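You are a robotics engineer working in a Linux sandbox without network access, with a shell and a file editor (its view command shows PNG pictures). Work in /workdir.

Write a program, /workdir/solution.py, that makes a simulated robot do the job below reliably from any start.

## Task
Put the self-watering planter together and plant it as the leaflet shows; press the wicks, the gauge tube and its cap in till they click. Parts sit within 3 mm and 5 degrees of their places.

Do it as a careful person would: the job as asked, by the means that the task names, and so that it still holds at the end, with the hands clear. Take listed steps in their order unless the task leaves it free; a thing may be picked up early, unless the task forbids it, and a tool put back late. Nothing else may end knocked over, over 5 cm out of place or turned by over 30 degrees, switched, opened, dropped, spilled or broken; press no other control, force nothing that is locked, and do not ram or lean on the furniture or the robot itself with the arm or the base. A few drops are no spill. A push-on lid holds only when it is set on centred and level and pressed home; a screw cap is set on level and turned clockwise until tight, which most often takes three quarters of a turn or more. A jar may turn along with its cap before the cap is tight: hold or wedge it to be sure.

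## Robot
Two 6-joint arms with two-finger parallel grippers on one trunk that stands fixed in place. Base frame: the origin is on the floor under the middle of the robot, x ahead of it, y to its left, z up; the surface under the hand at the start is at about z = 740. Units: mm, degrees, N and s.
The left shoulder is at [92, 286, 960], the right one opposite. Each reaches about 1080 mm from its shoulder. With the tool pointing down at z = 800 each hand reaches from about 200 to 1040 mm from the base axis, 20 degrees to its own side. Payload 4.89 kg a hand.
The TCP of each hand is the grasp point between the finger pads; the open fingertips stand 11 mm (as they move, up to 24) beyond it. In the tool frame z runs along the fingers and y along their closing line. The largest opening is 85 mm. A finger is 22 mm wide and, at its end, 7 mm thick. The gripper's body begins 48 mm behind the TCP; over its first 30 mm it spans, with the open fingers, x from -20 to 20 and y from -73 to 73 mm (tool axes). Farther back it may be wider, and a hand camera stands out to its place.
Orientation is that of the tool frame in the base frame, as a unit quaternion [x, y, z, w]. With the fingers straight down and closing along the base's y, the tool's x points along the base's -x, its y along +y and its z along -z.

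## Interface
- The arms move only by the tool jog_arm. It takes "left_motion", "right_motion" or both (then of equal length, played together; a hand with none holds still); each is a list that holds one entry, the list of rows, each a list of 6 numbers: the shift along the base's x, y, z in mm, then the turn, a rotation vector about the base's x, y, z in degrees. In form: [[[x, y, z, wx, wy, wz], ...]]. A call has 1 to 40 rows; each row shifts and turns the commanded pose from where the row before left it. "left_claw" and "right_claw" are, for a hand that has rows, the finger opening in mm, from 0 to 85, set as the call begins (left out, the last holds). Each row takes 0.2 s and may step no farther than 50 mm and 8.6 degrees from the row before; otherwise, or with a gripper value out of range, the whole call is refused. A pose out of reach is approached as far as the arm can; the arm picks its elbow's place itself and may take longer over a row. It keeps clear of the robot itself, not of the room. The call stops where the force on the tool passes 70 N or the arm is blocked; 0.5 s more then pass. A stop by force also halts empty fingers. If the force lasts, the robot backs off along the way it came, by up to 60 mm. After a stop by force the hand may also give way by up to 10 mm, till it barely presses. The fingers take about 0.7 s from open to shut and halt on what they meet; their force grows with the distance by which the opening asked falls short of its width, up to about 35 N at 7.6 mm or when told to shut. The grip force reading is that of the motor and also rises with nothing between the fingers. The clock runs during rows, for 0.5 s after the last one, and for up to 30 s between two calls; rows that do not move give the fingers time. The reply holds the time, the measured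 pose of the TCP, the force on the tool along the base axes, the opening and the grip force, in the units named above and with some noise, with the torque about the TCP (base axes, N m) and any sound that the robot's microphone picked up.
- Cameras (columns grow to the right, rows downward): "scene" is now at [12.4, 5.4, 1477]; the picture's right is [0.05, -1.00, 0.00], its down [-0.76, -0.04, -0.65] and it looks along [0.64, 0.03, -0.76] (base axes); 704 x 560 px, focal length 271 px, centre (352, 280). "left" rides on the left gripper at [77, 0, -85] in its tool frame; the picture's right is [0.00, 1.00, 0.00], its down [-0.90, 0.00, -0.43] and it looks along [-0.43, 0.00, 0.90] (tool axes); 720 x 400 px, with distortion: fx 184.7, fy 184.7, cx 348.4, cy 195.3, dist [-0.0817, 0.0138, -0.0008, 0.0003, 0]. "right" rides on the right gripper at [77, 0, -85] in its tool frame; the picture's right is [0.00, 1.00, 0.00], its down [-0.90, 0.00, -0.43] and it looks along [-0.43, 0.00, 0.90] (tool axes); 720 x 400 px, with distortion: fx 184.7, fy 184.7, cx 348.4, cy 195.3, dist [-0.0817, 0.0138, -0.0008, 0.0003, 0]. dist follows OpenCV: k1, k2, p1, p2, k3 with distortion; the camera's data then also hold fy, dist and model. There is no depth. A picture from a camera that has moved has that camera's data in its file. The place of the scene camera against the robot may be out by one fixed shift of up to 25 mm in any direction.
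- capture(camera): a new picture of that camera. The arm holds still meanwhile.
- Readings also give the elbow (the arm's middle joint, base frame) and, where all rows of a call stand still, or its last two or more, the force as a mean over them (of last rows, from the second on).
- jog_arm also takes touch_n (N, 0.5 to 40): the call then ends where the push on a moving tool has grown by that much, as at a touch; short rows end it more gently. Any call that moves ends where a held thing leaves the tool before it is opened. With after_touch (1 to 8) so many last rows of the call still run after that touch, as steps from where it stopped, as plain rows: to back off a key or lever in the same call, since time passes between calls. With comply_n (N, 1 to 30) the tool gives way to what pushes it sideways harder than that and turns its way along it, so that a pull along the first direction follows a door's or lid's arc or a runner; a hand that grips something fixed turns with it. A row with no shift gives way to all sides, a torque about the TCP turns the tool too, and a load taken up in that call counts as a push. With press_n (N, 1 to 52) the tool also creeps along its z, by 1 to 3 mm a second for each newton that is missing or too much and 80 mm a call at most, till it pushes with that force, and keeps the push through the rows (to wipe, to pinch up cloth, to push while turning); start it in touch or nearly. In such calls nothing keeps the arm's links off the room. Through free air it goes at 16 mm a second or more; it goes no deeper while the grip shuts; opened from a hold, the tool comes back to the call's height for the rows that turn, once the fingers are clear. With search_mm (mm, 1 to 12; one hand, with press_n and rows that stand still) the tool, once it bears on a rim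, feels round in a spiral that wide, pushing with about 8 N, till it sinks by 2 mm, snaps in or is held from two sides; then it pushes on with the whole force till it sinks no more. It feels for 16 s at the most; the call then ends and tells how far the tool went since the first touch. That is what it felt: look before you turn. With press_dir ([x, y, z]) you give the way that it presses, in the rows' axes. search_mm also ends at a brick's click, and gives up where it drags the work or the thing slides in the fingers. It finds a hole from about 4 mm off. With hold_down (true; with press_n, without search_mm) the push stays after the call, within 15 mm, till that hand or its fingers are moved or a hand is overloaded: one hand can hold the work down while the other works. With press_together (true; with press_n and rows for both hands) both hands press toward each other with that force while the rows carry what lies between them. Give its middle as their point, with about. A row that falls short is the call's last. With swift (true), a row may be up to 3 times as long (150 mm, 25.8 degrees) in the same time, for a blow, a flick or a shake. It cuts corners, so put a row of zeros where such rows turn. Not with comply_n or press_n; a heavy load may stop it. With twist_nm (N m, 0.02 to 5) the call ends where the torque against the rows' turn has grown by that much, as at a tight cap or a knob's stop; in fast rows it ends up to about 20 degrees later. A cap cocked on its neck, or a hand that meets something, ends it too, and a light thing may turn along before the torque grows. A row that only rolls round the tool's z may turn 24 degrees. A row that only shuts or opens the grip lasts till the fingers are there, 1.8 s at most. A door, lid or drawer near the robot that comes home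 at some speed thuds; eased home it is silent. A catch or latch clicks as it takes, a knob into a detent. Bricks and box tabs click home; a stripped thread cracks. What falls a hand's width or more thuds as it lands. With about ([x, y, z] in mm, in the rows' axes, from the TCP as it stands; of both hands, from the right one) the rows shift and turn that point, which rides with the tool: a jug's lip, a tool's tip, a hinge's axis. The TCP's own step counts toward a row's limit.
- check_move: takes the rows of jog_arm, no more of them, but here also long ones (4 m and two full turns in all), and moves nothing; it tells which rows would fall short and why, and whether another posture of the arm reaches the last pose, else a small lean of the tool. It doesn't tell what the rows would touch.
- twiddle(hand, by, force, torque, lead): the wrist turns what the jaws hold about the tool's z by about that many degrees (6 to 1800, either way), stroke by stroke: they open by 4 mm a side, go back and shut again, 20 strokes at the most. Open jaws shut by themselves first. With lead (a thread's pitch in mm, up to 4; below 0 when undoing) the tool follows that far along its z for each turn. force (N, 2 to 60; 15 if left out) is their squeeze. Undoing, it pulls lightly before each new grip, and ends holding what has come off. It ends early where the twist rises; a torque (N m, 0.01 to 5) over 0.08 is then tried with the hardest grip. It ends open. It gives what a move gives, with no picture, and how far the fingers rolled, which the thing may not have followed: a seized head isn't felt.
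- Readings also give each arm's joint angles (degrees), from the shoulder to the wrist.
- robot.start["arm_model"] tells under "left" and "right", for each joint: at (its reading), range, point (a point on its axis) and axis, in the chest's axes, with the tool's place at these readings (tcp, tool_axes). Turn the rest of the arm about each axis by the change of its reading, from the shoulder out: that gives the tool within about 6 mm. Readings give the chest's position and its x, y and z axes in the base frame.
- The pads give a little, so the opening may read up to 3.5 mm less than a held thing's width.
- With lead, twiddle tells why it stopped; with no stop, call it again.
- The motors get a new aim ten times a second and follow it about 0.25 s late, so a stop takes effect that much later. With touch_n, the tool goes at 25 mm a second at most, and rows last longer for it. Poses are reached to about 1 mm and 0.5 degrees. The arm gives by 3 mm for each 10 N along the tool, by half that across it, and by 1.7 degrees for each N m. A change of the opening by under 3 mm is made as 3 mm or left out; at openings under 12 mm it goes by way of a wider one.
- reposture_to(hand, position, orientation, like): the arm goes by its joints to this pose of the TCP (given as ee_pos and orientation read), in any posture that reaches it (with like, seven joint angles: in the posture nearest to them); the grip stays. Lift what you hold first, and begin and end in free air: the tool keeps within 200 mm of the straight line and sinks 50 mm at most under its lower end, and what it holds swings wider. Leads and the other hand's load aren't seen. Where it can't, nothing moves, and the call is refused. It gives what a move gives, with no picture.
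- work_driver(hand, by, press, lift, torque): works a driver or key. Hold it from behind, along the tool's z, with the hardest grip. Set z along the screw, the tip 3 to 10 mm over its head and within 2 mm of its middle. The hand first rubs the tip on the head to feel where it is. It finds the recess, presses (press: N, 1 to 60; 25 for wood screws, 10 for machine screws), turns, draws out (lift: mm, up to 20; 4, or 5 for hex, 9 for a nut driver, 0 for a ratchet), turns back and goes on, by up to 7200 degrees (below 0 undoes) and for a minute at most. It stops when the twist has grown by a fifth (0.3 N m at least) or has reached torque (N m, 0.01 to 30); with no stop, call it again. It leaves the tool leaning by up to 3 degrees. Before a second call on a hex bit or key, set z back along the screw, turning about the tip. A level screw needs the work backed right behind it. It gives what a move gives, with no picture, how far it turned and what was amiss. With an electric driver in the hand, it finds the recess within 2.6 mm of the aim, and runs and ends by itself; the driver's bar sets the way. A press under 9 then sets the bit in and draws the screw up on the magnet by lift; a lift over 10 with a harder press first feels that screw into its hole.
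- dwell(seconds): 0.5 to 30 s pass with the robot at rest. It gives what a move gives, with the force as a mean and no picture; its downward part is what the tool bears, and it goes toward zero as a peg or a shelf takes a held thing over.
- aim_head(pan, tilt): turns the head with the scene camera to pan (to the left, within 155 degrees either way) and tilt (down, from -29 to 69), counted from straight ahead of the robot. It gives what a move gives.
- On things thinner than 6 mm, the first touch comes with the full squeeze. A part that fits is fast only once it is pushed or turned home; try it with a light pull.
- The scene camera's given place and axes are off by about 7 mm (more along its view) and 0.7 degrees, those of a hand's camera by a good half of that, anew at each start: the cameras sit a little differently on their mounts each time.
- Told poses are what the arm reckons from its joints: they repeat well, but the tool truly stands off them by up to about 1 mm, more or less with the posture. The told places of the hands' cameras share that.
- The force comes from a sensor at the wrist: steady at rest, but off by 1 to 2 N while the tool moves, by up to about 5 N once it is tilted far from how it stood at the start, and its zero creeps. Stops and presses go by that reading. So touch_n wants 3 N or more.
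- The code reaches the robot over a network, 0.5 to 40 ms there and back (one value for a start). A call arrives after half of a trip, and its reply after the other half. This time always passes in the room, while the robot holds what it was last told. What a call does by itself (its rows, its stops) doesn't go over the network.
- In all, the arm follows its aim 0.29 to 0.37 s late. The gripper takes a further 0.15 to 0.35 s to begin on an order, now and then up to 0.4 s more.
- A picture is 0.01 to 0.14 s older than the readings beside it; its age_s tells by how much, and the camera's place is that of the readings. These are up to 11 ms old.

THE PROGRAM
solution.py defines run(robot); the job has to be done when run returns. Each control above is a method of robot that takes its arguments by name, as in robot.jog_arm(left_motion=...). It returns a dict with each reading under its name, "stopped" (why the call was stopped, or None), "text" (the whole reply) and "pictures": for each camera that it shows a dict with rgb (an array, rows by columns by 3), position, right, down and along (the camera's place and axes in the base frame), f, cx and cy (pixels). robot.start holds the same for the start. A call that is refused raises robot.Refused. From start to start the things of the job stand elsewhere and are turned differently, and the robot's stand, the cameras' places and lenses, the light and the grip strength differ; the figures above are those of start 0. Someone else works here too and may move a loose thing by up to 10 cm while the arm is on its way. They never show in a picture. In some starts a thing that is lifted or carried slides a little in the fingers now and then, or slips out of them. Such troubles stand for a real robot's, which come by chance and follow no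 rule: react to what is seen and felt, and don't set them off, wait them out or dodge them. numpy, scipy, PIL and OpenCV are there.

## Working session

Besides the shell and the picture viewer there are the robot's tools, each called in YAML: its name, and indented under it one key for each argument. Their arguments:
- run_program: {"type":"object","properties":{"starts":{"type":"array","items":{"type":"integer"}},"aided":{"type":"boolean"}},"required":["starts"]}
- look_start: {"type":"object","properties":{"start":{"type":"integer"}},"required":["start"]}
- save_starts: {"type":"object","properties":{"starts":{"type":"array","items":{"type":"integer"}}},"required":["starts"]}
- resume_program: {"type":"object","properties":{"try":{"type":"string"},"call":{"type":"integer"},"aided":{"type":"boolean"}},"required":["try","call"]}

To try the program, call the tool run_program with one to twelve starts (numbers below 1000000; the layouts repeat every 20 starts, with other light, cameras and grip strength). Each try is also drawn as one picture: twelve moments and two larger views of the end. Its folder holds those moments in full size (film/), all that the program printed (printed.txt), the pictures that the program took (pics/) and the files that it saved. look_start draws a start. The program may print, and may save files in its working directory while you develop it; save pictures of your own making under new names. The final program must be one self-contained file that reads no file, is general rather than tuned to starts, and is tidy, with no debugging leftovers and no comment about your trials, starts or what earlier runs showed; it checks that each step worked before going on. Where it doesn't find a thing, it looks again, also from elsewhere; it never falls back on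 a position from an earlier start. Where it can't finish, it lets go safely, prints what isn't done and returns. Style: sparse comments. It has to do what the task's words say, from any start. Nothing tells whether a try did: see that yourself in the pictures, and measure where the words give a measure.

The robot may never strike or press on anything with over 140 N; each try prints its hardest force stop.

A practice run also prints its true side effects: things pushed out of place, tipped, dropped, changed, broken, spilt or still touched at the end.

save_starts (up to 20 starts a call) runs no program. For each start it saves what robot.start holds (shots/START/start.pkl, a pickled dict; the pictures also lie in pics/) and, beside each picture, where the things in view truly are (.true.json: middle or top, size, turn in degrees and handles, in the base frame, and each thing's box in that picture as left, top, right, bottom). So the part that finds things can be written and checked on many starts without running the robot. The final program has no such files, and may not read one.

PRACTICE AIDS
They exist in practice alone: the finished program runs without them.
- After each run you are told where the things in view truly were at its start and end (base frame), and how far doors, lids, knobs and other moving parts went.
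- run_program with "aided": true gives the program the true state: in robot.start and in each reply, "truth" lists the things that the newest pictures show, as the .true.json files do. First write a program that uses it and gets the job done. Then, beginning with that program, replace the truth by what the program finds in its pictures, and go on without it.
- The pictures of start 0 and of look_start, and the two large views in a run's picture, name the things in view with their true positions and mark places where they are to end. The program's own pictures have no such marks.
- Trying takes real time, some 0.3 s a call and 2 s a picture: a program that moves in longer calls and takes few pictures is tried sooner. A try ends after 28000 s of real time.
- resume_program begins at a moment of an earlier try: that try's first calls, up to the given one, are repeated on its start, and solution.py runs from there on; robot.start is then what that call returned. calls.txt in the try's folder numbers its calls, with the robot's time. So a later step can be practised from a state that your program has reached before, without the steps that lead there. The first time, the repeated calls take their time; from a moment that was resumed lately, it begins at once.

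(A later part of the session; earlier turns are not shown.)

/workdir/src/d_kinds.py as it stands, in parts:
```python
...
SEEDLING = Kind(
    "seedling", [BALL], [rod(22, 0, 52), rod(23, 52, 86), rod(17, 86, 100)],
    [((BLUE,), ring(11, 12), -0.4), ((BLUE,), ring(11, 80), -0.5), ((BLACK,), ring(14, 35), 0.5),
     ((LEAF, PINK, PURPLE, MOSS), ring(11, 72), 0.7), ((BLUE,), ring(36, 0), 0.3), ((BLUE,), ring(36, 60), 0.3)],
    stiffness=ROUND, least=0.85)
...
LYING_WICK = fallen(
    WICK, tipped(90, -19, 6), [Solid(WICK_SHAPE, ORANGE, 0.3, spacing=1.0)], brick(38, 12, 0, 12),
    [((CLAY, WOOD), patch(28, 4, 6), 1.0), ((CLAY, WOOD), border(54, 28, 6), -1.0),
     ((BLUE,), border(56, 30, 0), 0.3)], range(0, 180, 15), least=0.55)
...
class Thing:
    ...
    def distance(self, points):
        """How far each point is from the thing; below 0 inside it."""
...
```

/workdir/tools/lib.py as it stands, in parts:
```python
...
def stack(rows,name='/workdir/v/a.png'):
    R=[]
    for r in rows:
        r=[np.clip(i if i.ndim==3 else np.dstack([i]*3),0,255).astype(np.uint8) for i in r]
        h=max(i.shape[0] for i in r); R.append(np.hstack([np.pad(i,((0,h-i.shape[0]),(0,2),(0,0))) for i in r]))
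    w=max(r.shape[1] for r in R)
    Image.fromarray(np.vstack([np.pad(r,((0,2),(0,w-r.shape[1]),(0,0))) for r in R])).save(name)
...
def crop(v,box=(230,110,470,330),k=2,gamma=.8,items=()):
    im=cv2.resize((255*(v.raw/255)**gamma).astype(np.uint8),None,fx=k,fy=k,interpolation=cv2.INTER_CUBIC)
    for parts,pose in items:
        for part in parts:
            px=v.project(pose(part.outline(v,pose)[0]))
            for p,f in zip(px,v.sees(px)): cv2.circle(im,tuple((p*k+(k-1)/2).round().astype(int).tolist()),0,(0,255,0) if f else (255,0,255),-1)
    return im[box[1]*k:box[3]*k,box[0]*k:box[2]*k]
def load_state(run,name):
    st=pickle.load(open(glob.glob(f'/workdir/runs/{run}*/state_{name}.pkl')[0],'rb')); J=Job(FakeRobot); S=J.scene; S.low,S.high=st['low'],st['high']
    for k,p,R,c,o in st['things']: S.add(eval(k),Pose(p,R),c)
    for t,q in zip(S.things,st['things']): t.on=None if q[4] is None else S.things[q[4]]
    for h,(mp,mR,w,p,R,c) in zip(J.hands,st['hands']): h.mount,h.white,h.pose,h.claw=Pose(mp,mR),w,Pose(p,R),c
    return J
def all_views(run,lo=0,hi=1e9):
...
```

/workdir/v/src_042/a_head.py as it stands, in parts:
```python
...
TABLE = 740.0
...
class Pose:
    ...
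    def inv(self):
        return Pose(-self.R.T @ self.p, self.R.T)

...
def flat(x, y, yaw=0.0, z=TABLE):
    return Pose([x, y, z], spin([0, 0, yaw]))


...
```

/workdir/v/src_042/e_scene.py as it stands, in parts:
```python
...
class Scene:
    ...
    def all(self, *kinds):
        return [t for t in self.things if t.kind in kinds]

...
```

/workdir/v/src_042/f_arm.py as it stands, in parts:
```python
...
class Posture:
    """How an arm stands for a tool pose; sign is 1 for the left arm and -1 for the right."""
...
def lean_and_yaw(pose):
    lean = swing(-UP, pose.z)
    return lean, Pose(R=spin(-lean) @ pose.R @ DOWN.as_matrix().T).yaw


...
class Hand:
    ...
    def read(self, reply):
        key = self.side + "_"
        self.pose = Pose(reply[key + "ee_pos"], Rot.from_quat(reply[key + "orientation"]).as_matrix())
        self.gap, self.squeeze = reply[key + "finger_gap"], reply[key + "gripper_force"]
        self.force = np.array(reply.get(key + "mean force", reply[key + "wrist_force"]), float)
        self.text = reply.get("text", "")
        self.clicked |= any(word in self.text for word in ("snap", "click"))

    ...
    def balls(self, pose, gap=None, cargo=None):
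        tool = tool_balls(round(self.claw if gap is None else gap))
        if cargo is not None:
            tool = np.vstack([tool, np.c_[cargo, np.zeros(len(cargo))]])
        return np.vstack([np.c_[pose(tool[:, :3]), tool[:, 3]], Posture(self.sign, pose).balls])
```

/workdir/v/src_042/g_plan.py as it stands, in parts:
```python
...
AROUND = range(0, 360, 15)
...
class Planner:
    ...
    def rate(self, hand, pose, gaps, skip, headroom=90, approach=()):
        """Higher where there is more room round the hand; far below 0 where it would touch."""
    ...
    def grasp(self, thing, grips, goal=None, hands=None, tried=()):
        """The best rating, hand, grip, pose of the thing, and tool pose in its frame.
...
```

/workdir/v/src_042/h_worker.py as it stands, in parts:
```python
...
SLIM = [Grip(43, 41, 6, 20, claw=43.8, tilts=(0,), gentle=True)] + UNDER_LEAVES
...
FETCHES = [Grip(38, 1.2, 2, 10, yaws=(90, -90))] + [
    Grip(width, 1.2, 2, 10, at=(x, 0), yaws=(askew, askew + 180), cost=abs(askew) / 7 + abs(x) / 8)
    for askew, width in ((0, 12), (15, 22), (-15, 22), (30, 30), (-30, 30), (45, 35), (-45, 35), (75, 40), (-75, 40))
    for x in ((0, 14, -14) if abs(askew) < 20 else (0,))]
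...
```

```bash
cd /workdir; grep -v '^[0-9]* ~' runs/042_start17/log.txt | cut -c1-130 | head -30
```

```text
534 == white seedling
534 take white seedling [600.1 -230.3 740.0] right score -0.16 yaw [31.8 -31.8 0.0] 45.00
536   see white seedling q 0.91 by [0.3 0.3 0.0] 0.00
538   see white seedling q 0.87 by [0.2 0.4 0.0] -0.00
559   cradle 42.80 42.80 0.66
561 bring white seedling score 11.07 [0.2 -44.9 0.0] -0.08
574   held white seedling q 0.96 [-0.2 -0.3 0.5] [0.0 -0.3 -0.0] gap 42.80
574   see trough q 0.38 by [-0.4 0.1 -0.0] 0.04
577   held white seedling q 1.00 [-0.1 -0.3 0.4] [0.0 -0.4 -0.0] gap 42.80
577   see trough q 0.40 by [-0.2 0.1 -0.0] 0.05
589   over [-0.5 -0.0 32.6] [0.1 -0.1 -0.3] [-0.1 0.4 -0.3]
614   lower [0.5 0.5 -1.9] 0.28 [0.0 0.4 -0.4]
619 badge 0.55
619 == green label
619 take green label [815.5 -346.2 747.0] right score 10.40 yaw [0.0 0.0 -0.0] 121.83
621   see label rack q 0.83 by [0.3 -0.0 -0.0] 0.11
623   see label rack q 0.63 by [-0.1 -0.3 -0.0] 0.05
625   gap 4.00 force [0.2 0.3 0.1]
627 bring green label score 11.56 [-0.0 -0.2 0.0] 92.81
629   held green label q 0.27 [-0.0 -0.5 0.0] [0.0 -0.0 -0.0] gap 4.00
629   see trough q 0.76 by [0.4 -0.7 -0.0] -0.05
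631   held green label q 0.10 [0.0 -0.4 0.0] [0.0 0.1 -0.0] gap 4.00
631   see trough q 0.65 by [0.3 -0.1 -0.0] 0.05
633   over [-0.5 -0.5 15.6] [-0.1 0.5 0.2] [0.4 0.3 -0.4]
634   lower [0.7 -0.5 -2.2] 0.20 [0.2 0.3 -0.5]
638 == end
```

```bash
cd /workdir; ls runs | tail -4; grep -n 'CAP = Kind' src/d_kinds.py; grep -n -A1 'LYING_SEEDLING: \[' src/h_worker.py; cp -r src v/src_042; python tools/build.py; tail -c 200 solution.py | head -3; grep -n "^STATE\|^UNTIL" solution.py | cut -c1-60
```

```text
039_start10
040_start16
041_start11
042_start17
180:CAP = Kind("cap", [Solid(turned_solid((15.3, 0), (15.3, 14)), (0.0, 0.8, -1.0), 0.2)], [rod(15.3, 0, 14)],
23:    LYING_SEEDLING: [Grip(43, 19.5, 0, 20, claw=43.8, at=(-18, 0), yaws=(yaw,), tilts=(40 * sign, 25 * sign), gentle=True)
24-                     for yaw, sign in ((0, -1), (180, 1))],
=3)
                with suppress(Trouble): hand.jog([],still=5)
                note('INJECT',t,t.pose.p); raise Trouble('injected')
1617:STATE=''
1618:UNTIL=''
```

run_program:
  starts: [8,12,18,19]
  aided: true

```text
start 8: the program ran to its end; ended at 460 s after 243 calls; force stops 4, the hardest at 88 N; side effects: sw wick2 is still touched; picture: runs/043_start8/film.png
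truly, at the start (base frame, mm): stoneware trough middle [702.0, 22.0, 777.0], turned -92.0 degrees; planter deck middle [835.0, 11.0, 752.0], turned -89.0 degrees; gauge float middle [820.0, 354.0, 799.0], turned 173.0 degrees; mesh basket middle [496.0, 293.0, 762.0], turned -128.0 degrees; green shamrock seedling middle [971.0, -243.0, 790.0], turned -157.0 degrees; green plant label middle [842.0, -327.0, 769.0], turned -92.0 degrees; mesh basket middle [495.0, 87.0, 762.0], turned -97.0 degrees; pink cyclamen seedling middle [583.0, -187.0, 792.0], turned -94.0 degrees; pink plant label middle [886.0, -329.0, 769.0], turned -92.0 degrees; mesh basket middle [710.0, 267.0, 762.0], turned 177.0 degrees; purple shamrock seedling middle [651.0, -299.0, 790.0], turned -80.0 degrees; purple plant label middle [889.0, -249.0, 769.0], turned -92.0 degrees; mesh basket middle [705.0, 355.0, 762.0], turned 93.0 degrees; white cyclamen seedling middle [751.0, -362.0, 792.0], turned -14.0 degrees; white plant label middle [845.0, -247.0, 769.0], turned -92.0 degrees; clay wick middle [878.0, 423.0, 764.0], turned 173.0 degrees
truly, at the end (base frame, mm): stoneware trough middle [702.0, 22.0, 777.0], turned -92.0 degrees; planter deck middle [835.0, 11.0, 752.0], turned -89.0 degrees; gauge float middle [820.0, 354.0, 799.0], turned 173.0 degrees; mesh basket middle [496.0, 293.0, 762.0], turned -128.0 degrees; green shamrock seedling middle [971.0, -243.0, 790.0], turned -157.0 degrees; green plant label middle [842.0, -327.0, 769.0], turned -92.0 degrees; mesh basket middle [495.0, 87.0, 762.0], turned -97.0 degrees; pink cyclamen seedling middle [583.0, -187.0, 792.0], turned -94.0 degrees; pink plant label middle [886.0, -329.0, 769.0], turned -92.0 degrees; mesh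 basket middle [710.0, 267.0, 762.0], turned 177.0 degrees; purple shamrock seedling middle [651.0, -299.0, 790.0], turned -80.0 degrees; purple plant label middle [889.0, -249.0, 769.0], turned -92.0 degrees; mesh basket middle [705.0, 355.0, 762.0], turned 93.0 degrees; white cyclamen seedling middle [751.0, -362.0, 792.0], turned -14.0 degrees; white plant label middle [845.0, -247.0, 769.0], turned -92.0 degrees; clay wick middle [719.0, 159.0, 767.0], turned -36.0 degrees
Trouble: no free spot on the table.
Trouble: the right hand stopped: stopped in row 3 (left hand): the force on the tool passed its limit at 86 N (the readings are from after the stop) (hand on the other arm); the commanded pose is now the measured one.
Trouble: the right hand stopped: stopped in row 3 (left hand): the force on the tool passed its limit at 87 N (the readings are from after the stop) (hand on the other arm); the commanded pose is now the measured one.
Trouble: the right hand stopped: stopped in row 3 (left hand): the force on the tool passed its limit at 88 N (the readings are from after the stop) (hand on the other arm); the commanded pose is now the measured one.
Trouble: the right hand stopped: stopped in row 3 (left hand): the force on the tool passed its limit at 85 N (the readings are from after the stop) (hand on the other arm); the commanded pose is now the measured one.
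Not done: wick 4, deck, tube, float, cap, basket 1, basket 2, basket 3, basket 4, green seedling, pink seedling, purple seedling, white seedling, green label, pink label, purple label, white label

start 12: the program crashed; ended at 1012 s after 558 calls; force stops 0; side effects: sw plant1 is still touched; picture: runs/043_start12/film.png
truly, at the start (base frame, mm): stoneware trough middle [461.0, 96.0, 777.0], turned -27.0 degrees; planter deck middle [737.0, 35.0, 752.0], turned -91.0 degrees; gauge float middle [725.0, 345.0, 799.0], turned 180.0 degrees; mesh basket middle [550.0, 282.0, 762.0], turned 180.0 degrees; green shamrock seedling middle [934.0, -280.0, 790.0], turned 82.0 degrees; green plant label middle [728.0, -330.0, 769.0], turned -90.0 degrees; mesh basket middle [562.0, 363.0, 762.0], turned 173.0 degrees; pink cyclamen seedling middle [510.0, -179.0, 792.0], turned -7.0 degrees; pink plant label middle [772.0, -330.0, 769.0], turned -90.0 degrees; mesh basket middle [461.0, 345.0, 762.0], turned -23.0 degrees; purple shamrock seedling middle [401.0, -230.0, 790.0], turned 151.0 degrees; purple plant label middle [772.0, -250.0, 769.0], turned -90.0 degrees; mesh basket middle [655.0, 362.0, 762.0], turned -179.0 degrees; white cyclamen seedling middle [566.0, -256.0, 792.0], turned -24.0 degrees; white plant label middle [728.0, -250.0, 769.0], turned -90.0 degrees; clay wick middle [775.0, 420.0, 764.0], turned 180.0 degrees
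truly, at the end (base frame, mm): stoneware trough middle [461.0, 96.0, 777.0], turned -27.0 degrees; planter deck middle [461.0, 96.0, 818.0], turned -27.0 degrees; gauge float middle [600.0, 38.0, 802.0], turned 143.0 degrees; mesh basket middle [542.0, 68.0, 805.0], turned 105.0 degrees; green shamrock seedling middle [343.0, 170.0, 837.0], turned 141.0 degrees; green plant label middle [728.0, -330.0, 769.0], turned -90.0 degrees; mesh basket middle [476.0, 102.0, 805.0], turned -121.0 degrees; pink cyclamen seedling middle [471.0, -179.0, 919.0], turned 134.0 degrees; pink plant label middle [772.0, -330.0, 769.0], turned -90.0 degrees; mesh basket middle [345.0, 170.0, 805.0], turned -8.0 degrees; purple shamrock seedling middle [401.0, -230.0, 790.0], turned 151.0 degrees; purple plant label middle [772.0, -250.0, 769.0], turned -90.0 degrees; mesh basket middle [411.0, 136.0, 805.0], turned 96.0 degrees; white cyclamen seedling middle [566.0, -256.0, 792.0], turned -24.0 degrees; white plant label middle [728.0, -250.0, 769.0], turned -90.0 degrees; clay wick middle [410.0, 136.0, 767.0], turned 61.0 degrees
Trouble: the pink seedling slipped out of the fingers.
Trouble: no free spot on the table.
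Traceback (most recent call last):
  File "solution.py", line 1611, in run
    if not job.carry_out(step, arguments):
           ~~~~~~~~~~~~~^^^^^^^^^^^^^^^^^
  File "solution.py", line 1595, in carry_out
    step(*arguments)
    ~~~~^^^^^^^^^^^^
  File "solution.py", line 1550, in fit_part
    self.hand_over(self.holder())
    ~~~~~~~~~~~~~~^^^^^^^^^^^^^^^
  File "solution.py", line 1476, in hand_over
    grip, reach = GRIPS[thing.kind][0], giver.hold.R[2]
                  ~~~~~^^^^^^^^^^^^
KeyError: <<run_path>.Kind object at 0x7fc8a506a050>

start 18: the program ran to its end; ended at 1014 s after 522 calls; force stops 0; side effects: none; picture: runs/043_start18/film.png
truly, at the start (base frame, mm): stoneware trough middle [512.0, -113.0, 777.0], turned -5.0 degrees; planter deck middle [783.0, -49.0, 752.0], turned -90.0 degrees; gauge float middle [775.0, 295.0, 799.0], turned 180.0 degrees; mesh basket middle [663.0, 147.0, 762.0], turned -4.0 degrees; green shamrock seedling middle [1002.0, -381.0, 790.0], turned 65.0 degrees; green plant label middle [676.0, -394.0, 769.0], turned -101.0 degrees; mesh basket middle [477.0, 331.0, 762.0], turned -14.0 degrees; pink cyclamen seedling middle [901.0, -356.0, 792.0], turned -173.0 degrees; pink plant label middle [719.0, -403.0, 769.0], turned -101.0 degrees; mesh basket middle [987.0, 246.0, 762.0], turned 19.0 degrees; purple shamrock seedling middle [586.0, -242.0, 790.0], turned -114.0 degrees; purple plant label middle [735.0, -324.0, 769.0], turned -101.0 degrees; mesh basket middle [576.0, 334.0, 762.0], turned 178.0 degrees; white cyclamen seedling middle [578.0, -363.0, 792.0], turned -152.0 degrees; white plant label middle [692.0, -316.0, 769.0], turned -101.0 degrees; clay wick middle [825.0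, 370.0, 764.0], turned 180.0 degrees
truly, at the end (base frame, mm): stoneware trough middle [512.0, -113.0, 777.0], turned -5.0 degrees; planter deck middle [512.0, -113.0, 818.0], turned -5.0 degrees; gauge float middle [663.0, -115.0, 802.0], turned 150.0 degrees; mesh basket middle [376.0, -90.0, 805.0], turned -63.0 degrees; green shamrock seedling middle [375.0, -91.0, 837.0], turned 49.0 degrees; green plant label middle [676.0, -394.0, 769.0], turned -101.0 degrees; mesh basket middle [449.0, -95.0, 805.0], turned 30.0 degrees; pink cyclamen seedling middle [639.0, -212.0, 762.0], turned -103.0 degrees; pink plant label middle [719.0, -403.0, 769.0], turned -101.0 degrees; mesh basket middle [597.0, -109.0, 805.0], turned 109.0 degrees; purple shamrock seedling middle [586.0, -242.0, 790.0], turned -114.0 degrees; purple plant label middle [735.0, -324.0, 769.0], turned -101.0 degrees; mesh basket middle [523.0, -102.0, 805.0], turned 43.0 degrees; white cyclamen seedling middle [578.0, -363.0, 792.0], turned -152.0 degrees; white plant label middle [691.0, -316.0, 769.0], turned -103.0 degrees; clay wick middle [523.0, -102.0, 767.0], turned 74.0 degrees
Trouble: the pink seedling slipped out of the fingers.
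Trouble: no way to take the pink seedling.
Trouble: no way to take the pink seedling.
Trouble: no way to take the pink seedling.
Trouble: no way to take the pink seedling.
Not done: pink seedling, purple seedling, white seedling, green label, pink label, purple label, white label

start 19: the program ran to its end; ended at 961 s after 564 calls; force stops 1, the hardest at 86 N; side effects: none; picture: runs/043_start19/film.png
truly, at the start (base frame, mm): stoneware trough middle [576.0, -40.0, 777.0], turned -174.0 degrees; planter deck middle [837.0, 70.0, 752.0], turned -90.0 degrees; gauge float middle [825.0, 395.0, 799.0], turned 180.0 degrees; mesh basket middle [693.0, 251.0, 762.0], turned -162.0 degrees; green shamrock seedling middle [737.0, -161.0, 790.0], turned 120.0 degrees; green plant label middle [841.0, -281.0, 769.0], turned -96.0 degrees; mesh basket middle [672.0, 132.0, 762.0], turned 74.0 degrees; pink cyclamen seedling middle [523.0, -192.0, 792.0], turned 125.0 degrees; pink plant label middle [885.0, -286.0, 769.0], turned -96.0 degrees; mesh basket middle [451.0, 239.0, 762.0], turned 148.0 degrees; purple shamrock seedling middle [1025.0, -262.0, 790.0], turned -93.0 degrees; purple plant label middle [893.0, -206.0, 769.0], turned -96.0 degrees; mesh basket middle [972.0, 367.0, 762.0], turned 120.0 degrees; white cyclamen seedling middle [490.0, -287.0, 792.0], turned 27.0 degrees; white plant label middle [849.0, -202.0, 769.0], turned -96.0 degrees; clay wick middle [875.0, 470.0, 764.0], turned 180.0 degrees
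truly, at the end (base frame, mm): stoneware trough middle [576.0, -40.0, 777.0], turned -174.0 degrees; planter deck middle [541.0, 134.0, 798.0], turned -105.0 degrees; gauge float middle [825.0, 395.0, 799.0], turned 180.0 degrees; mesh basket middle [693.0, 251.0, 762.0], turned -162.0 degrees; green shamrock seedling middle [737.0, -161.0, 790.0], turned 120.0 degrees; green plant label middle [841.0, -281.0, 769.0], turned -96.0 degrees; mesh basket middle [672.0, 132.0, 762.0], turned 74.0 degrees; pink cyclamen seedling middle [523.0, -192.0, 792.0], turned 125.0 degrees; pink plant label middle [885.0, -286.0, 769.0], turned -96.0 degrees; mesh basket middle [451.0, 239.0, 762.0], turned 148.0 degrees; purple shamrock seedling middle [1025.0, -262.0, 790.0], turned -93.0 degrees; purple plant label middle [893.0, -206.0, 769.0], turned -96.0 degrees; mesh basket middle [972.0, 367.0, 762.0], turned 120.0 degrees; white cyclamen seedling middle [490.0, -287.0, 792.0], turned 27.0 degrees; white plant label middle [849.0, -202.0, 769.0], turned -96.0 degrees; clay wick middle [493.0, -60.0, 767.0], turned 81.0 degrees
Trouble: the deck does not go in.
Trouble: the deck does not go in.
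Trouble: the deck does not go in.
Trouble: the deck does not go in.
Trouble: the deck does not go in.
Not done: deck, tube, float, cap, basket 1, basket 2, basket 3, basket 4, green seedling, pink seedling, purple seedling, white seedling, green label, pink label, purple label, white label
```

```bash
cd /workdir; N=22 python tools/odd.py 043
```

```text
# 043_start12 calls 558 snap 15 17 17 16 11 23 Trouble: the pink seedling slipped out of the fingers.
Trouble: no free spot on the table.
Traceback (most recent call last):
# 043_start18 calls 522 snap 12 14 14 17 18 24 Trouble: the pink seedling slipped out of the fingers.
Trouble: no way to take the pink seedling.
Trouble: no way to take the pink seedling.
Trouble: no way to
   [wick 4] 149 take wick [776.2 183.3 740] left score -0.67 yaw [6.8 9.9 0] -34.36
   169 found again wick 1 None [529.4 200.8 740] [530 200 740] 0.36
   173 take wick [529.7 200.5 740] left score 13.95 yaw [0 0 0] -14.64
   [deck] 231 lower [-0.2 -0.4 2.4] 0.15 [0 -0.3 -1.6]
   [green seedling] 386 take green seedling [1002.7 -383 740] right score -14.01 yaw [-8.8 -32.8 0] 165.00
   393 take green seedling [1002.8 -382 740] right score -20.01 yaw [-8.8 -32.8 0] 165.00
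   399 take green seedling [1002.6 -381.6 740] right score -26.01 yaw [-8.8 -32.8 0] 165.00
   405 take green seedling [1002.6 -381.6 740] right score -32.01 yaw [-8.8 -32.8 0] 165.00
   411 take green seedling [1002.7 -381.8 740] right score -35.04 yaw [8.8 -32.8 0] 15.00
   450 cradle 42.05 42.50 1.12
   [pink seedling] 472 take pink seedling [901.8 -359.1 740] right score -0.79 yaw [-31.8 -31.8 0] -45.00
   499 cradle 42.55 42.50 0.70
   512 TROUBLE the pink seedling slipped out of the fingers
   520 found again pink seedling 1 None [640.9 -212.2 740] [722.5 -258.5 854.3] 161.58
   520 take pink seedling [640.9 -212.2 740] right score -115.97 yaw [-7.7 -23.8 0] 162.09
   520 TROUBLE no way to take the pink seedling
   520 take pink seedling [640.9 -212.2 740] right score -115.97 yaw [-7.7 -23.8 0] 162.09
   520 TROUBLE no way to take the pink seedling
   520 take pink seedling [640.9 -212.2 740] right score -115.97 yaw [-7.7 -23.8 0] 162.09
   520 TROUBLE no way to take the pink seedling
   520 take pink seedling [640.9 -212.2 740] right score -115.97 yaw [-7.7 -23.8 0] 162.09
   520 TROUBLE no way to take the pink seedling
# 043_start19 calls 564 snap 18 15 17 13 Trouble: the deck does not go in.
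Trouble: the deck does not go in.
Trouble: the deck does not go in.
Trouble: the deck does not go in.
Trouble: the deck does n
   [wick 3] 127 found again wick 1 None [533.3 125.1 740] [536 125 740] -0.34
   131 take wick [532.9 125 740] left score 13.01 yaw [0 0 0] -104.96
   [deck] 222 T held deck [-0.2 0.7 -4.6] tilt 6 yaw 0.13
   224 T held deck [-1.2 0.6 -4.7] tilt 6 yaw -0.30
   226 T held deck [-0.6 0.8 -5.2] tilt 6 yaw -0.30
   232 lower [0.3 0 8.5] -0.25 [0 -0.6 -1.5]
   235 lower [0.1 -1.7 8.5] 0.32 [0 0.3 -2.1]
   241 lower [-0.7 -0.3 8.3] 0.08 [0.7 -0.1 -2.3]
   253 lower [-0.7 -1.9 8.5] 0.08 [0.6 -0.4 -2.1]
   287 TROUBLE the deck does not go in
   290 T held deck [-1 0.1 -4.6] tilt 5 yaw -0.30
   292 T held deck [-0.9 0.7 -4.1] tilt 5 yaw 0.12
   294 T held deck [-0.3 0.3 -4.6] tilt 5 yaw 0.12
   355 TROUBLE the deck does not go in
   358 T held deck [-0.5 0.1 -4.7] tilt 5 yaw -0.47
   360 T held deck [-1.2 0.9 -4.7] tilt 5 yaw 0.05
   362 T held deck [-0.5 0 -4.6] tilt 5 yaw -0.47
   423 TROUBLE the deck does not go in
   426 T held deck [-0.4 0.8 -4.1] tilt 5 yaw 0.45
   428 T held deck [-0.2 0.7 -4.4] tilt 5 yaw 0.05
   430 T held deck [-0.5 0.6 -4.2] tilt 5 yaw 0.53
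   491 TROUBLE the deck does not go in
# 043_start8 calls 243 snap 14 14 15 Trouble: no free spot on the table.
Trouble: the right hand stopped: stopped in row 3 (left hand): the force on the tool passed its limit at 86 N (the readings
   [wick 2] 83 found again wick 1 None [551.6 422.2 740] [551 425 740] 0.33
   87 take wick [551.2 422 740] left score 13.99 yaw [0 0 0] 15.15
   [wick 3] 146 found again wick 1 None [553.7 426.4 740] [551 425 740] 15.55
   150 take wick [552.8 426.1 740] left score 13.99 yaw [0 0 0] 15.71
   [wick 4] 197 take wick [1010.9 263.3 740] left score -0.81 yaw [-29.7 -12 0] -68.03
   199 see wick q 0.00 by [0 0 0] 0.00
   205 found again wick 1 None [1030.8 257.6 740] [1010.9 263.3 740] -23.68
   205 take wick [1030.8 257.6 740] left score -24.53 yaw [-23.3 -21.9 0] -46.72
   213 TROUBLE no free spot on the table
   219 meet 0.00 [0 0.1 0]
   220 ! stopped in row 3 (left hand): the force on the tool passed its limit at 86 N  (hand on the other arm)
   220 TROUBLE the right hand stopped: stopped in row 3 (left hand): the force on the tool passed its limit at 86 N  (hand on the other arm)
   226 meet 0.01 [0.1 0 0]
   227 ! stopped in row 3 (left hand): the force on the tool passed its limit at 87 N  (hand on the other arm)
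   227 TROUBLE the right hand stopped: stopped in row 3 (left hand): the force on the tool passed its limit at 87 N  (hand on the other arm)
   233 meet 0.01 [0 0.1 0]
   234 ! stopped in row 3 (left hand): the force on the tool passed its limit at 88 N  (hand on the other arm)
   234 TROUBLE the right hand stopped: stopped in row 3 (left hand): the force on the tool passed its limit at 88 N  (hand on the other arm)
   240 meet 0.00 [0 0 0]
   241 ! stopped in row 3 (left hand): the force on the tool passed its limit at 85 N  (hand on the other arm)
   241 TROUBLE the right hand stopped: stopped in row 3 (left hand): the force on the tool passed its limit at 85 N  (hand on the other arm)
```

```bash
cd /workdir
for s in 12 18; do echo == $s; awk -v a=$([ $s = 12 ] && echo 478 || echo 490) -v b=$([ $s = 12 ] && echo 503 || echo 512) '$1>=a && $1<=b' runs/043_start$s/log.txt | sed 's/err.*F/F/' | cut -c1-140; done
```

```text
== 12
478 ~ r [495.0 -163.8 791.8] F [1.7 0.2 1.6] gap 42.30 0.50 t 906.00
483 ~ r [495.3 -163.9 799.6] F [2.1 0.0 0.5] gap 42.30 0.60 t 911.70
488   cradle 42.55 42.30 0.56
489 ~ r [494.9 -164.0 820.2] F [2.7 0.5 0.4] gap 42.30 0.70 t 917.90
490 ~ r [495.4 -163.9 884.8] F [2.4 0.2 0.8] gap 42.30 0.30 t 920.00
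500 bring pink seedling score 10.83 [38.8 -22.6 0.0] 59.81
501    ! None heard: thud
501 ~ r [450.4 -19.7 917.0] F [2.9 -1.0 -0.1] gap 42.30 0.20 t 931.40
== 18
494 ~ r [888.2 -344.0 799.4] F [1.5 -0.1 0.6] gap 42.50 0.30 t 978.00
499   cradle 42.55 42.50 0.70
500 ~ r [888.3 -343.9 819.6] F [1.4 -0.3 1.1] gap 42.50 0.80 t 984.40
501 ~ r [888.3 -344.0 884.8] F [1.3 -0.4 0.8] gap 42.50 1.00 t 986.50
501 bring pink seedling score 9.61 [45.1 0.1 -0.0] 89.76
502 ~ r [725.1 -253.5 909.3] F [1.2 -0.7 1.1] gap 42.50 0.20 t 989.00
512 TROUBLE the pink seedling slipped out of the fingers
```

```bash
cd /workdir; awk '$1>=212 && $1<=233' runs/043_start19/log.txt | cut -c1-150; tail -12 runs/043_start19/log.txt | cut -c1-170
```

```text
212 ~ r [339.6 -330.0 1090.1] err [-0.4 0.0 0.1] [0.1 0.2 -0.1] F [0.3 0.9 -0.2] gap 20.70 0.00 t 393.40
213 ~ l [849.1 96.0 854.6] err [-0.1 -0.7 -0.6] [0.2 -0.0 -0.1] F [0.3 -0.3 0.3] gap 38.40 0.10 t 397.50
214 ~ view 214
214   see deck q 0.68 by [0.2 0.3 0.0] -0.02
215 ~ l [849.9 97.0 803.1] err [0.5 -0.0 0.1] [0.2 -0.0 -0.1] F [-0.3 0.2 0.2] gap 38.40 0.10 t 399.80
216 ~ view 216
216   see deck q 0.70 by [-0.3 -0.2 0.0] -0.02
217 ~ l [849.1 96.6 765.1] err [-0.0 -0.3 -0.1] [-0.3 0.0 -0.0] F [-0.0 0.1 0.3] gap 38.40 0.10 t 402.90
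218 ~ l [849.1 96.6 765.1] err [0.0 0.0 0.0] [-0.0 0.0 0.1] F [-0.3 0.1 0.6] gap 20.10 30.90 t 405.10
218   gap 20.10 force [-0.3 0.1 0.6]
219 ~ l [849.2 96.8 785.1] err [0.1 0.2 0.0] [0.1 -0.1 -0.1] F [-0.2 -0.1 -2.9] gap 20.10 31.00 t 406.70
220 ~ l [849.2 97.0 850.3] err [0.0 0.2 0.2] [-0.0 -0.0 -0.0] F [-0.3 0.0 -2.6] gap 20.10 31.60 t 408.80
220 bring deck score 13.40 [-0.0 0.3 0.0] -84.43
221 ~ l [620.0 -107.9 915.1] err [0.4 0.4 0.0] [0.3 0.1 0.3] F [0.2 0.2 -2.4] gap 20.10 30.40 t 413.30
222    T held deck [-0.2 0.7 -4.6] tilt 6 yaw 0.13
222 ~ view 222
222   held deck q 0.28 [-1.8 -3.0 -2.2] [0.2 0.4 -0.1] gap 20.10
222   see trough q 0.90 by [0.3 -0.3 -0.0] 0.09
223 ~ l [603.9 -50.1 910.3] err [-0.2 -0.2 0.2] [0.0 -0.0 -0.4] F [0.2 -0.3 -2.5] gap 20.10 30.40 t 416.20
224    T held deck [-1.2 0.6 -4.7] tilt 6 yaw -0.30
224 ~ view 224
224   held deck q 0.21 [0.1 -3.2 -1.7] [0.2 1.5 0.1] gap 20.10
224   see trough q 0.96 by [-0.0 -0.2 0.0] -0.09
225 ~ l [604.3 -50.3 869.8] err [0.3 -0.2 -0.3] [0.1 -0.1 -0.3] F [0.0 0.1 -2.6] gap 20.10 30.50 t 418.70
226    T held deck [-0.6 0.8 -5.2] tilt 6 yaw -0.30
226 ~ view 226
226   held deck q 0.14 [-1.5 -2.3 -1.4] [0.1 -0.1 0.2] gap 20.10
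226   see trough q 0.76 by [0.1 0.2 0.0] -0.05
227 ~ l [603.6 -49.6 849.2] err [-0.5 0.3 0.1] [0.0 0.3 0.3] F [0.2 0.0 -2.4] gap 20.10 31.10 t 420.60
228 ~ l [604.7 -50.0 846.1] err [0.6 -0.1 0.0] [-0.2 0.1 0.3] F [-0.1 -0.1 -2.3] gap 20.10 31.50 t 422.00
228   over [0.5 -0.3 15.0] [-0.2 0.1 0.3] [-0.1 -0.1 -2.3]
229    ! stopped in row 10 (left hand): the force on the tool changed by as much as was asked; the commanded pose now lies on the row's line, as far a
229 ~ l [604.5 -50.0 839.8] err [0.4 -0.1 10.2] [0.0 0.1 0.2] F [0.6 -0.3 -1.6] gap 20.10 30.70 t 424.50
229   lower [0.3 -0.2 8.8] 0.16 [0.6 -0.3 -1.6]
230 ~ l [604.5 -49.8 846.8] err [0.0 0.2 -0.3] [-0.2 -0.2 0.0] F [-0.1 0.0 -2.9] gap 20.10 30.90 t 425.90
231 ~ l [603.7 -49.7 846.6] err [-0.4 0.2 0.5] [-0.2 -0.1 -0.3] F [0.4 0.0 -2.6] gap 20.10 31.40 t 427.20
231   over [-0.3 0.3 15.4] [-0.2 -0.1 -0.3] [0.4 0.0 -2.6]
232    ! stopped in row 11 (left hand): the force on the tool changed by as much as was asked; the commanded pose now lies on the row's line, as far a
232 ~ l [604.3 -50.1 839.6] err [0.2 -0.2 10.0] [0.1 -0.1 -0.2] F [0.0 -0.6 -1.5] gap 20.10 30.50 t 430.00
232   lower [0.3 -0.0 8.5] -0.25 [0.0 -0.6 -1.5]
233 ~ l [604.1 -50.5 847.4] err [-0.2 -0.4 0.3] [-0.1 -0.1 0.0] F [-0.5 -0.5 -2.7] gap 20.10 31.00 t 431.40
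558    ! stopped in row 7 (left hand): the force on the tool changed by as much as was asked; the commanded pose now lies on the row's line, as far along as the tool got
558 ~ l [605.1 -48.1 842.3] err [-1.0 -0.1 12.8] [0.1 0.5 -0.1] F [-0.9 0.0 -2.0] gap 20.10 30.40 t 946.20
558   lower [1.0 1.6 11.5] -0.09 [-0.9 0.0 -2.0]
559 ~ l [605.1 -47.9 846.7] err [0.0 0.2 -0.3] [0.1 0.1 -0.0] F [-0.1 0.3 -2.5] gap 20.10 30.70 t 947.40
559 TROUBLE the deck does not go in
559 == end
560 ~ l [605.9 -48.1 940.3] err [0.8 -0.2 0.3] [-0.1 -0.1 -0.2] F [0.0 0.1 -2.8] gap 20.10 30.20 t 950.90
561 ~ l [554.6 148.4 850.0] err [0.1 0.7 -0.1] [0.3 0.3 0.1] F [0.1 -0.3 -2.7] gap 20.10 31.20 t 954.20
562    ! stopped in row 8 (left hand): the force on the tool passed its limit at 86 N (the readings are from after the stop); the commanded pose is now the measured one
562 ~ l [557.5 147.0 815.6] err [3.0 -0.7 42.5] [0.2 -0.9 -0.1] F [1.1 -0.3 3.2] gap 0.00 25.00 t 956.70
563 ~ l [339.5 379.7 1089.4] err [-0.5 -0.3 -0.6] [-0.2 0.5 0.0] F [-0.8 0.4 -0.2] gap 0.00 25.00 t 959.80
564 ~ r [339.7 -330.0 1090.1] err [-0.3 0.0 0.1] [0.1 0.2 -0.1] F [-0.1 0.0 0.3] gap 20.70 0.10 t 961.00
```

```bash
cd /workdir; export OMP_NUM_THREADS=1; awk '$1>=386 && $1<=418' runs/043_start18/log.txt | grep -v 'view' | sed 's/err.*F/F/' | cut -c1-130 | awk 'NR<=12 || NR>=40'; cat > /tmp/t5.py <<'E'
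exec(open('/workdir/tools/lib.py').read())
J=load_state('043_start8','wick_4'); S=J.scene
for h in J.hands: h.pose=h.home
w=S.all(LYING_WICK)[0]; w.pose=flat(1030.8,257.6,w.pose.yaw-23.68)
sc,hand,grip,pose,tool=J.planner.grasp(w,FETCHES); print(sc,grip.width,grip.at,lean_and_yaw(pose*tool),(pose*tool).p)
hand.hold=tool.inv()
for gap in (12,grip.width,grip.width+12): print(gap,(hand.balls(pose*tool,gap)[:,2]-hand.balls(pose*tool,gap)[:,3]).min()-TABLE)
print([round(J.planner.rate(hand,flat(551,425,y)*tool,[grip.width+12],[w]),1) for y in AROUND])
print(S.low,S.high)
E
python /tmp/t5.py; awk '$1>=209 && $1<=213' runs/043_start8/log.txt | cut -c1-150
```

```text
386 ~ badge 1.00
386 == green seedling
386 take green seedling [1002.7 -383.0 740.0] right score -14.01 yaw [-8.8 -32.8 0.0] 165.00
387 ~ l [339.6 379.3 1089.6] F [0.0 0.6 0.1] gap 67.10 0.00 t 798.60
388 ~ r [936.4 -366.8 869.4] F [1.2 -0.6 1.4] gap 63.60 0.00 t 806.40
389   see green seedling q 0.91 by [0.2 0.7 0.0] 0.00
390 ~ r [955.0 -369.9 839.4] F [1.2 -0.4 1.2] gap 63.60 0.00 t 808.40
391   see green seedling q 0.52 by [-0.1 0.2 -0.0] 0.00
392    ! stopped in row 15 (right hand): the force on the tool changed by as much as was asked; the commanded pose now lies on the
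392 ~ r [983.9 -376.0 802.2] F [1.2 0.2 2.4] gap 63.60 0.00 t 812.10
393 ~ r [938.5 -364.3 872.8] F [1.6 -0.5 1.0] gap 63.60 0.00 t 815.00
393 take green seedling [1002.8 -382.0 740.0] right score -20.01 yaw [-8.8 -32.8 0.0] 165.00
415   see green seedling q 0.87 by [0.6 -0.2 0.0] -0.00
416 ~ r [987.1 -386.6 793.3] F [1.2 -0.9 1.4] gap 63.60 0.10 t 858.90
417 ~ r [987.1 -386.7 793.4] F [1.2 -1.0 1.4] gap 47.60 0.10 t 860.80
418 ~ r [987.1 -386.7 793.4] F [1.2 -1.0 1.4] gap 43.70 0.10 t 862.30
-13.367326522389632 35 (0, 0) (array([-23.77, -21.43,   0.  ]), np.float64(-47.96480866842153)) [1020.34  269.21  766.5 ]
12 0.10392859531407339
35 1.2000000000000455
47 2.596174046124929
[np.float64(13.1), np.float64(13.3), np.float64(-1099.4), -99.0, np.float64(14.0), np.float64(13.8), np.float64(-36.9), np.float64(-89.6), np.float64(-89.8), np.float64(-29.1), np.float64(12.8), np.float64(12.6), np.float64(10.0), np.float64(-80.7), np.float64(-71.4), np.float64(12.1), -99.0, -99.0, np.float64(12.2), np.float64(12.3), np.float64(12.5), np.float64(12.6), np.float64(12.8), np.float64(12.9)]
[ 326. -577.] [1124.  617.]
209 ~ view 209
209   see wick q 0.58 by [0.0 -0.2 0.0] 0.35
210 ~ l [1019.8 268.5 765.8] err [-0.0 -0.3 -0.7] [-0.2 -0.1 0.0] F [-1.2 -0.0 -0.3] gap 45.30 0.10 t 397.50
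211 ~ l [1020.1 269.1 768.5] err [0.3 0.6 2.7] [-0.1 -0.2 0.0] F [-2.2 0.8 3.0] gap 12.00 35.90 t 399.90
211   gap 12.00 force [-2.2 0.8 3.0]
212 ~ l [1019.9 268.9 785.7] err [-0.2 -0.2 -2.8] [0.0 0.1 -0.0] F [-1.0 -0.4 -0.6] gap 12.00 35.90 t 401.60
213 ~ l [1020.2 268.8 851.3] err [0.3 -0.1 0.6] [-0.0 -0.0 0.0] F [-1.6 -0.3 -0.6] gap 12.00 35.80 t 403.60
213 TROUBLE no free spot on the table
```

```bash
cd /workdir; export OMP_NUM_THREADS=1; cat > /tmp/t5.py <<'E'
exec(open('/workdir/tools/lib.py').read())
J=load_state('043_start18','green_seedling'); S=J.scene
for h in J.hands: h.pose=h.home
w=[t for t in S.all(SEEDLING) if t.colour=='green'][0]
hand=J.hands[1]
for g in SLIM:
    sc,_,grip,pose,tool=J.planner.grasp(w,[g],hands=[hand]); T=pose*tool
    b=hand.balls(T,63); 
    d=sorted([(round((t.distance(b[:,:3])-b[:,3]).min(),1),str(t),T.inv()(b[(t.distance(b[:,:3])-b[:,3]).argmin(),:3]).round()) for t in S.things],key=lambda x:x[0])[:3]
    print(g.tilts,round(sc,1),lean_and_yaw(T),T.p,round(Posture(-1,T).span),d)
V=list(all_views('043_start18',388,416))
stack([[crop(V[0],(130,0,590,330),1),crop(V[1],(130,0,590,330),1)]])
E
python /tmp/t5.py; sed -n '/^def gripper_parts/,/^$/p;/^def tip_reach/,/^$/p' src/*.py
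```

```text
(0,) -99.0 (array([ 0., -0.,  0.]), np.float64(0.0)) [1002.66 -382.98  802.94] 838 [(np.float64(8.2), 'green seedling', array([  4.,  25., -39.])), (np.float64(30.5), 'pink seedling', array([ 80.,  10., -94.])), (np.float64(73.8), 'leaflet', array([-14.,  68., -80.]))]
(45,) -83.6 (array([ 11.65, -43.47,   0.  ]), np.float64(14.999999999999998)) [ 982.22 -388.45  792.29] 674 [(np.float64(-5.5), 'pink seedling', array([ 14.,  54., -74.])), (np.float64(9.1), 'green seedling', array([-11.,  31.,  10.])), (np.float64(32.1), 'pink label', array([ 118.,   41., -242.]))]
(34,) -35.9 (array([  8.8 , -32.84,   0.  ]), np.float64(15.000000000000002)) [ 985.2  -387.66  794.34] 698 [(np.float64(8.2), 'pink seedling', array([ 14.,  53., -66.])), (np.float64(8.7), 'green seedling', array([-11.,  32.,  10.])), (np.float64(84.4), 'pink label', array([ 117.,   45., -242.]))]
(-45,) -93.2 (array([ 11.65, -43.47,   0.  ]), np.float64(-165.00000000000003)) [ 982.22 -388.45  792.29] 674 [(np.float64(-5.5), 'pink seedling', array([-14., -54., -74.])), (np.float64(9.1), 'green seedling', array([ 11., -32.,  10.])), (np.float64(32.1), 'pink label', array([-118.,  -41., -242.]))]
(-34,) -13.8 (array([ -8.8 , -32.84,   0.  ]), np.float64(165.0)) [ 985.2  -378.3   794.34] 704 [(np.float64(1.6), 'pink seedling', array([-37.,   0., -82.])), (np.float64(8.7), 'green seedling', array([ 11., -32.,  10.])), (np.float64(57.0), 'leaflet', array([-14., -68., -80.]))]
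def tip_reach(gap):
    """How far the fingertips stand beyond the TCP."""
    return np.sqrt(57.15 ** 2 - (gap / 2 - 5.4) ** 2) - 32.9

def gripper_parts(gap):
    """Convex pieces of the gripper in the tool frame, the two pads first."""
    g, tip = gap / 2, tip_reach(gap)
    crank = (62.0 - 7 * (1 - gap / 85) ** 2, -63.5 - 23.7 * gap / 85)
```

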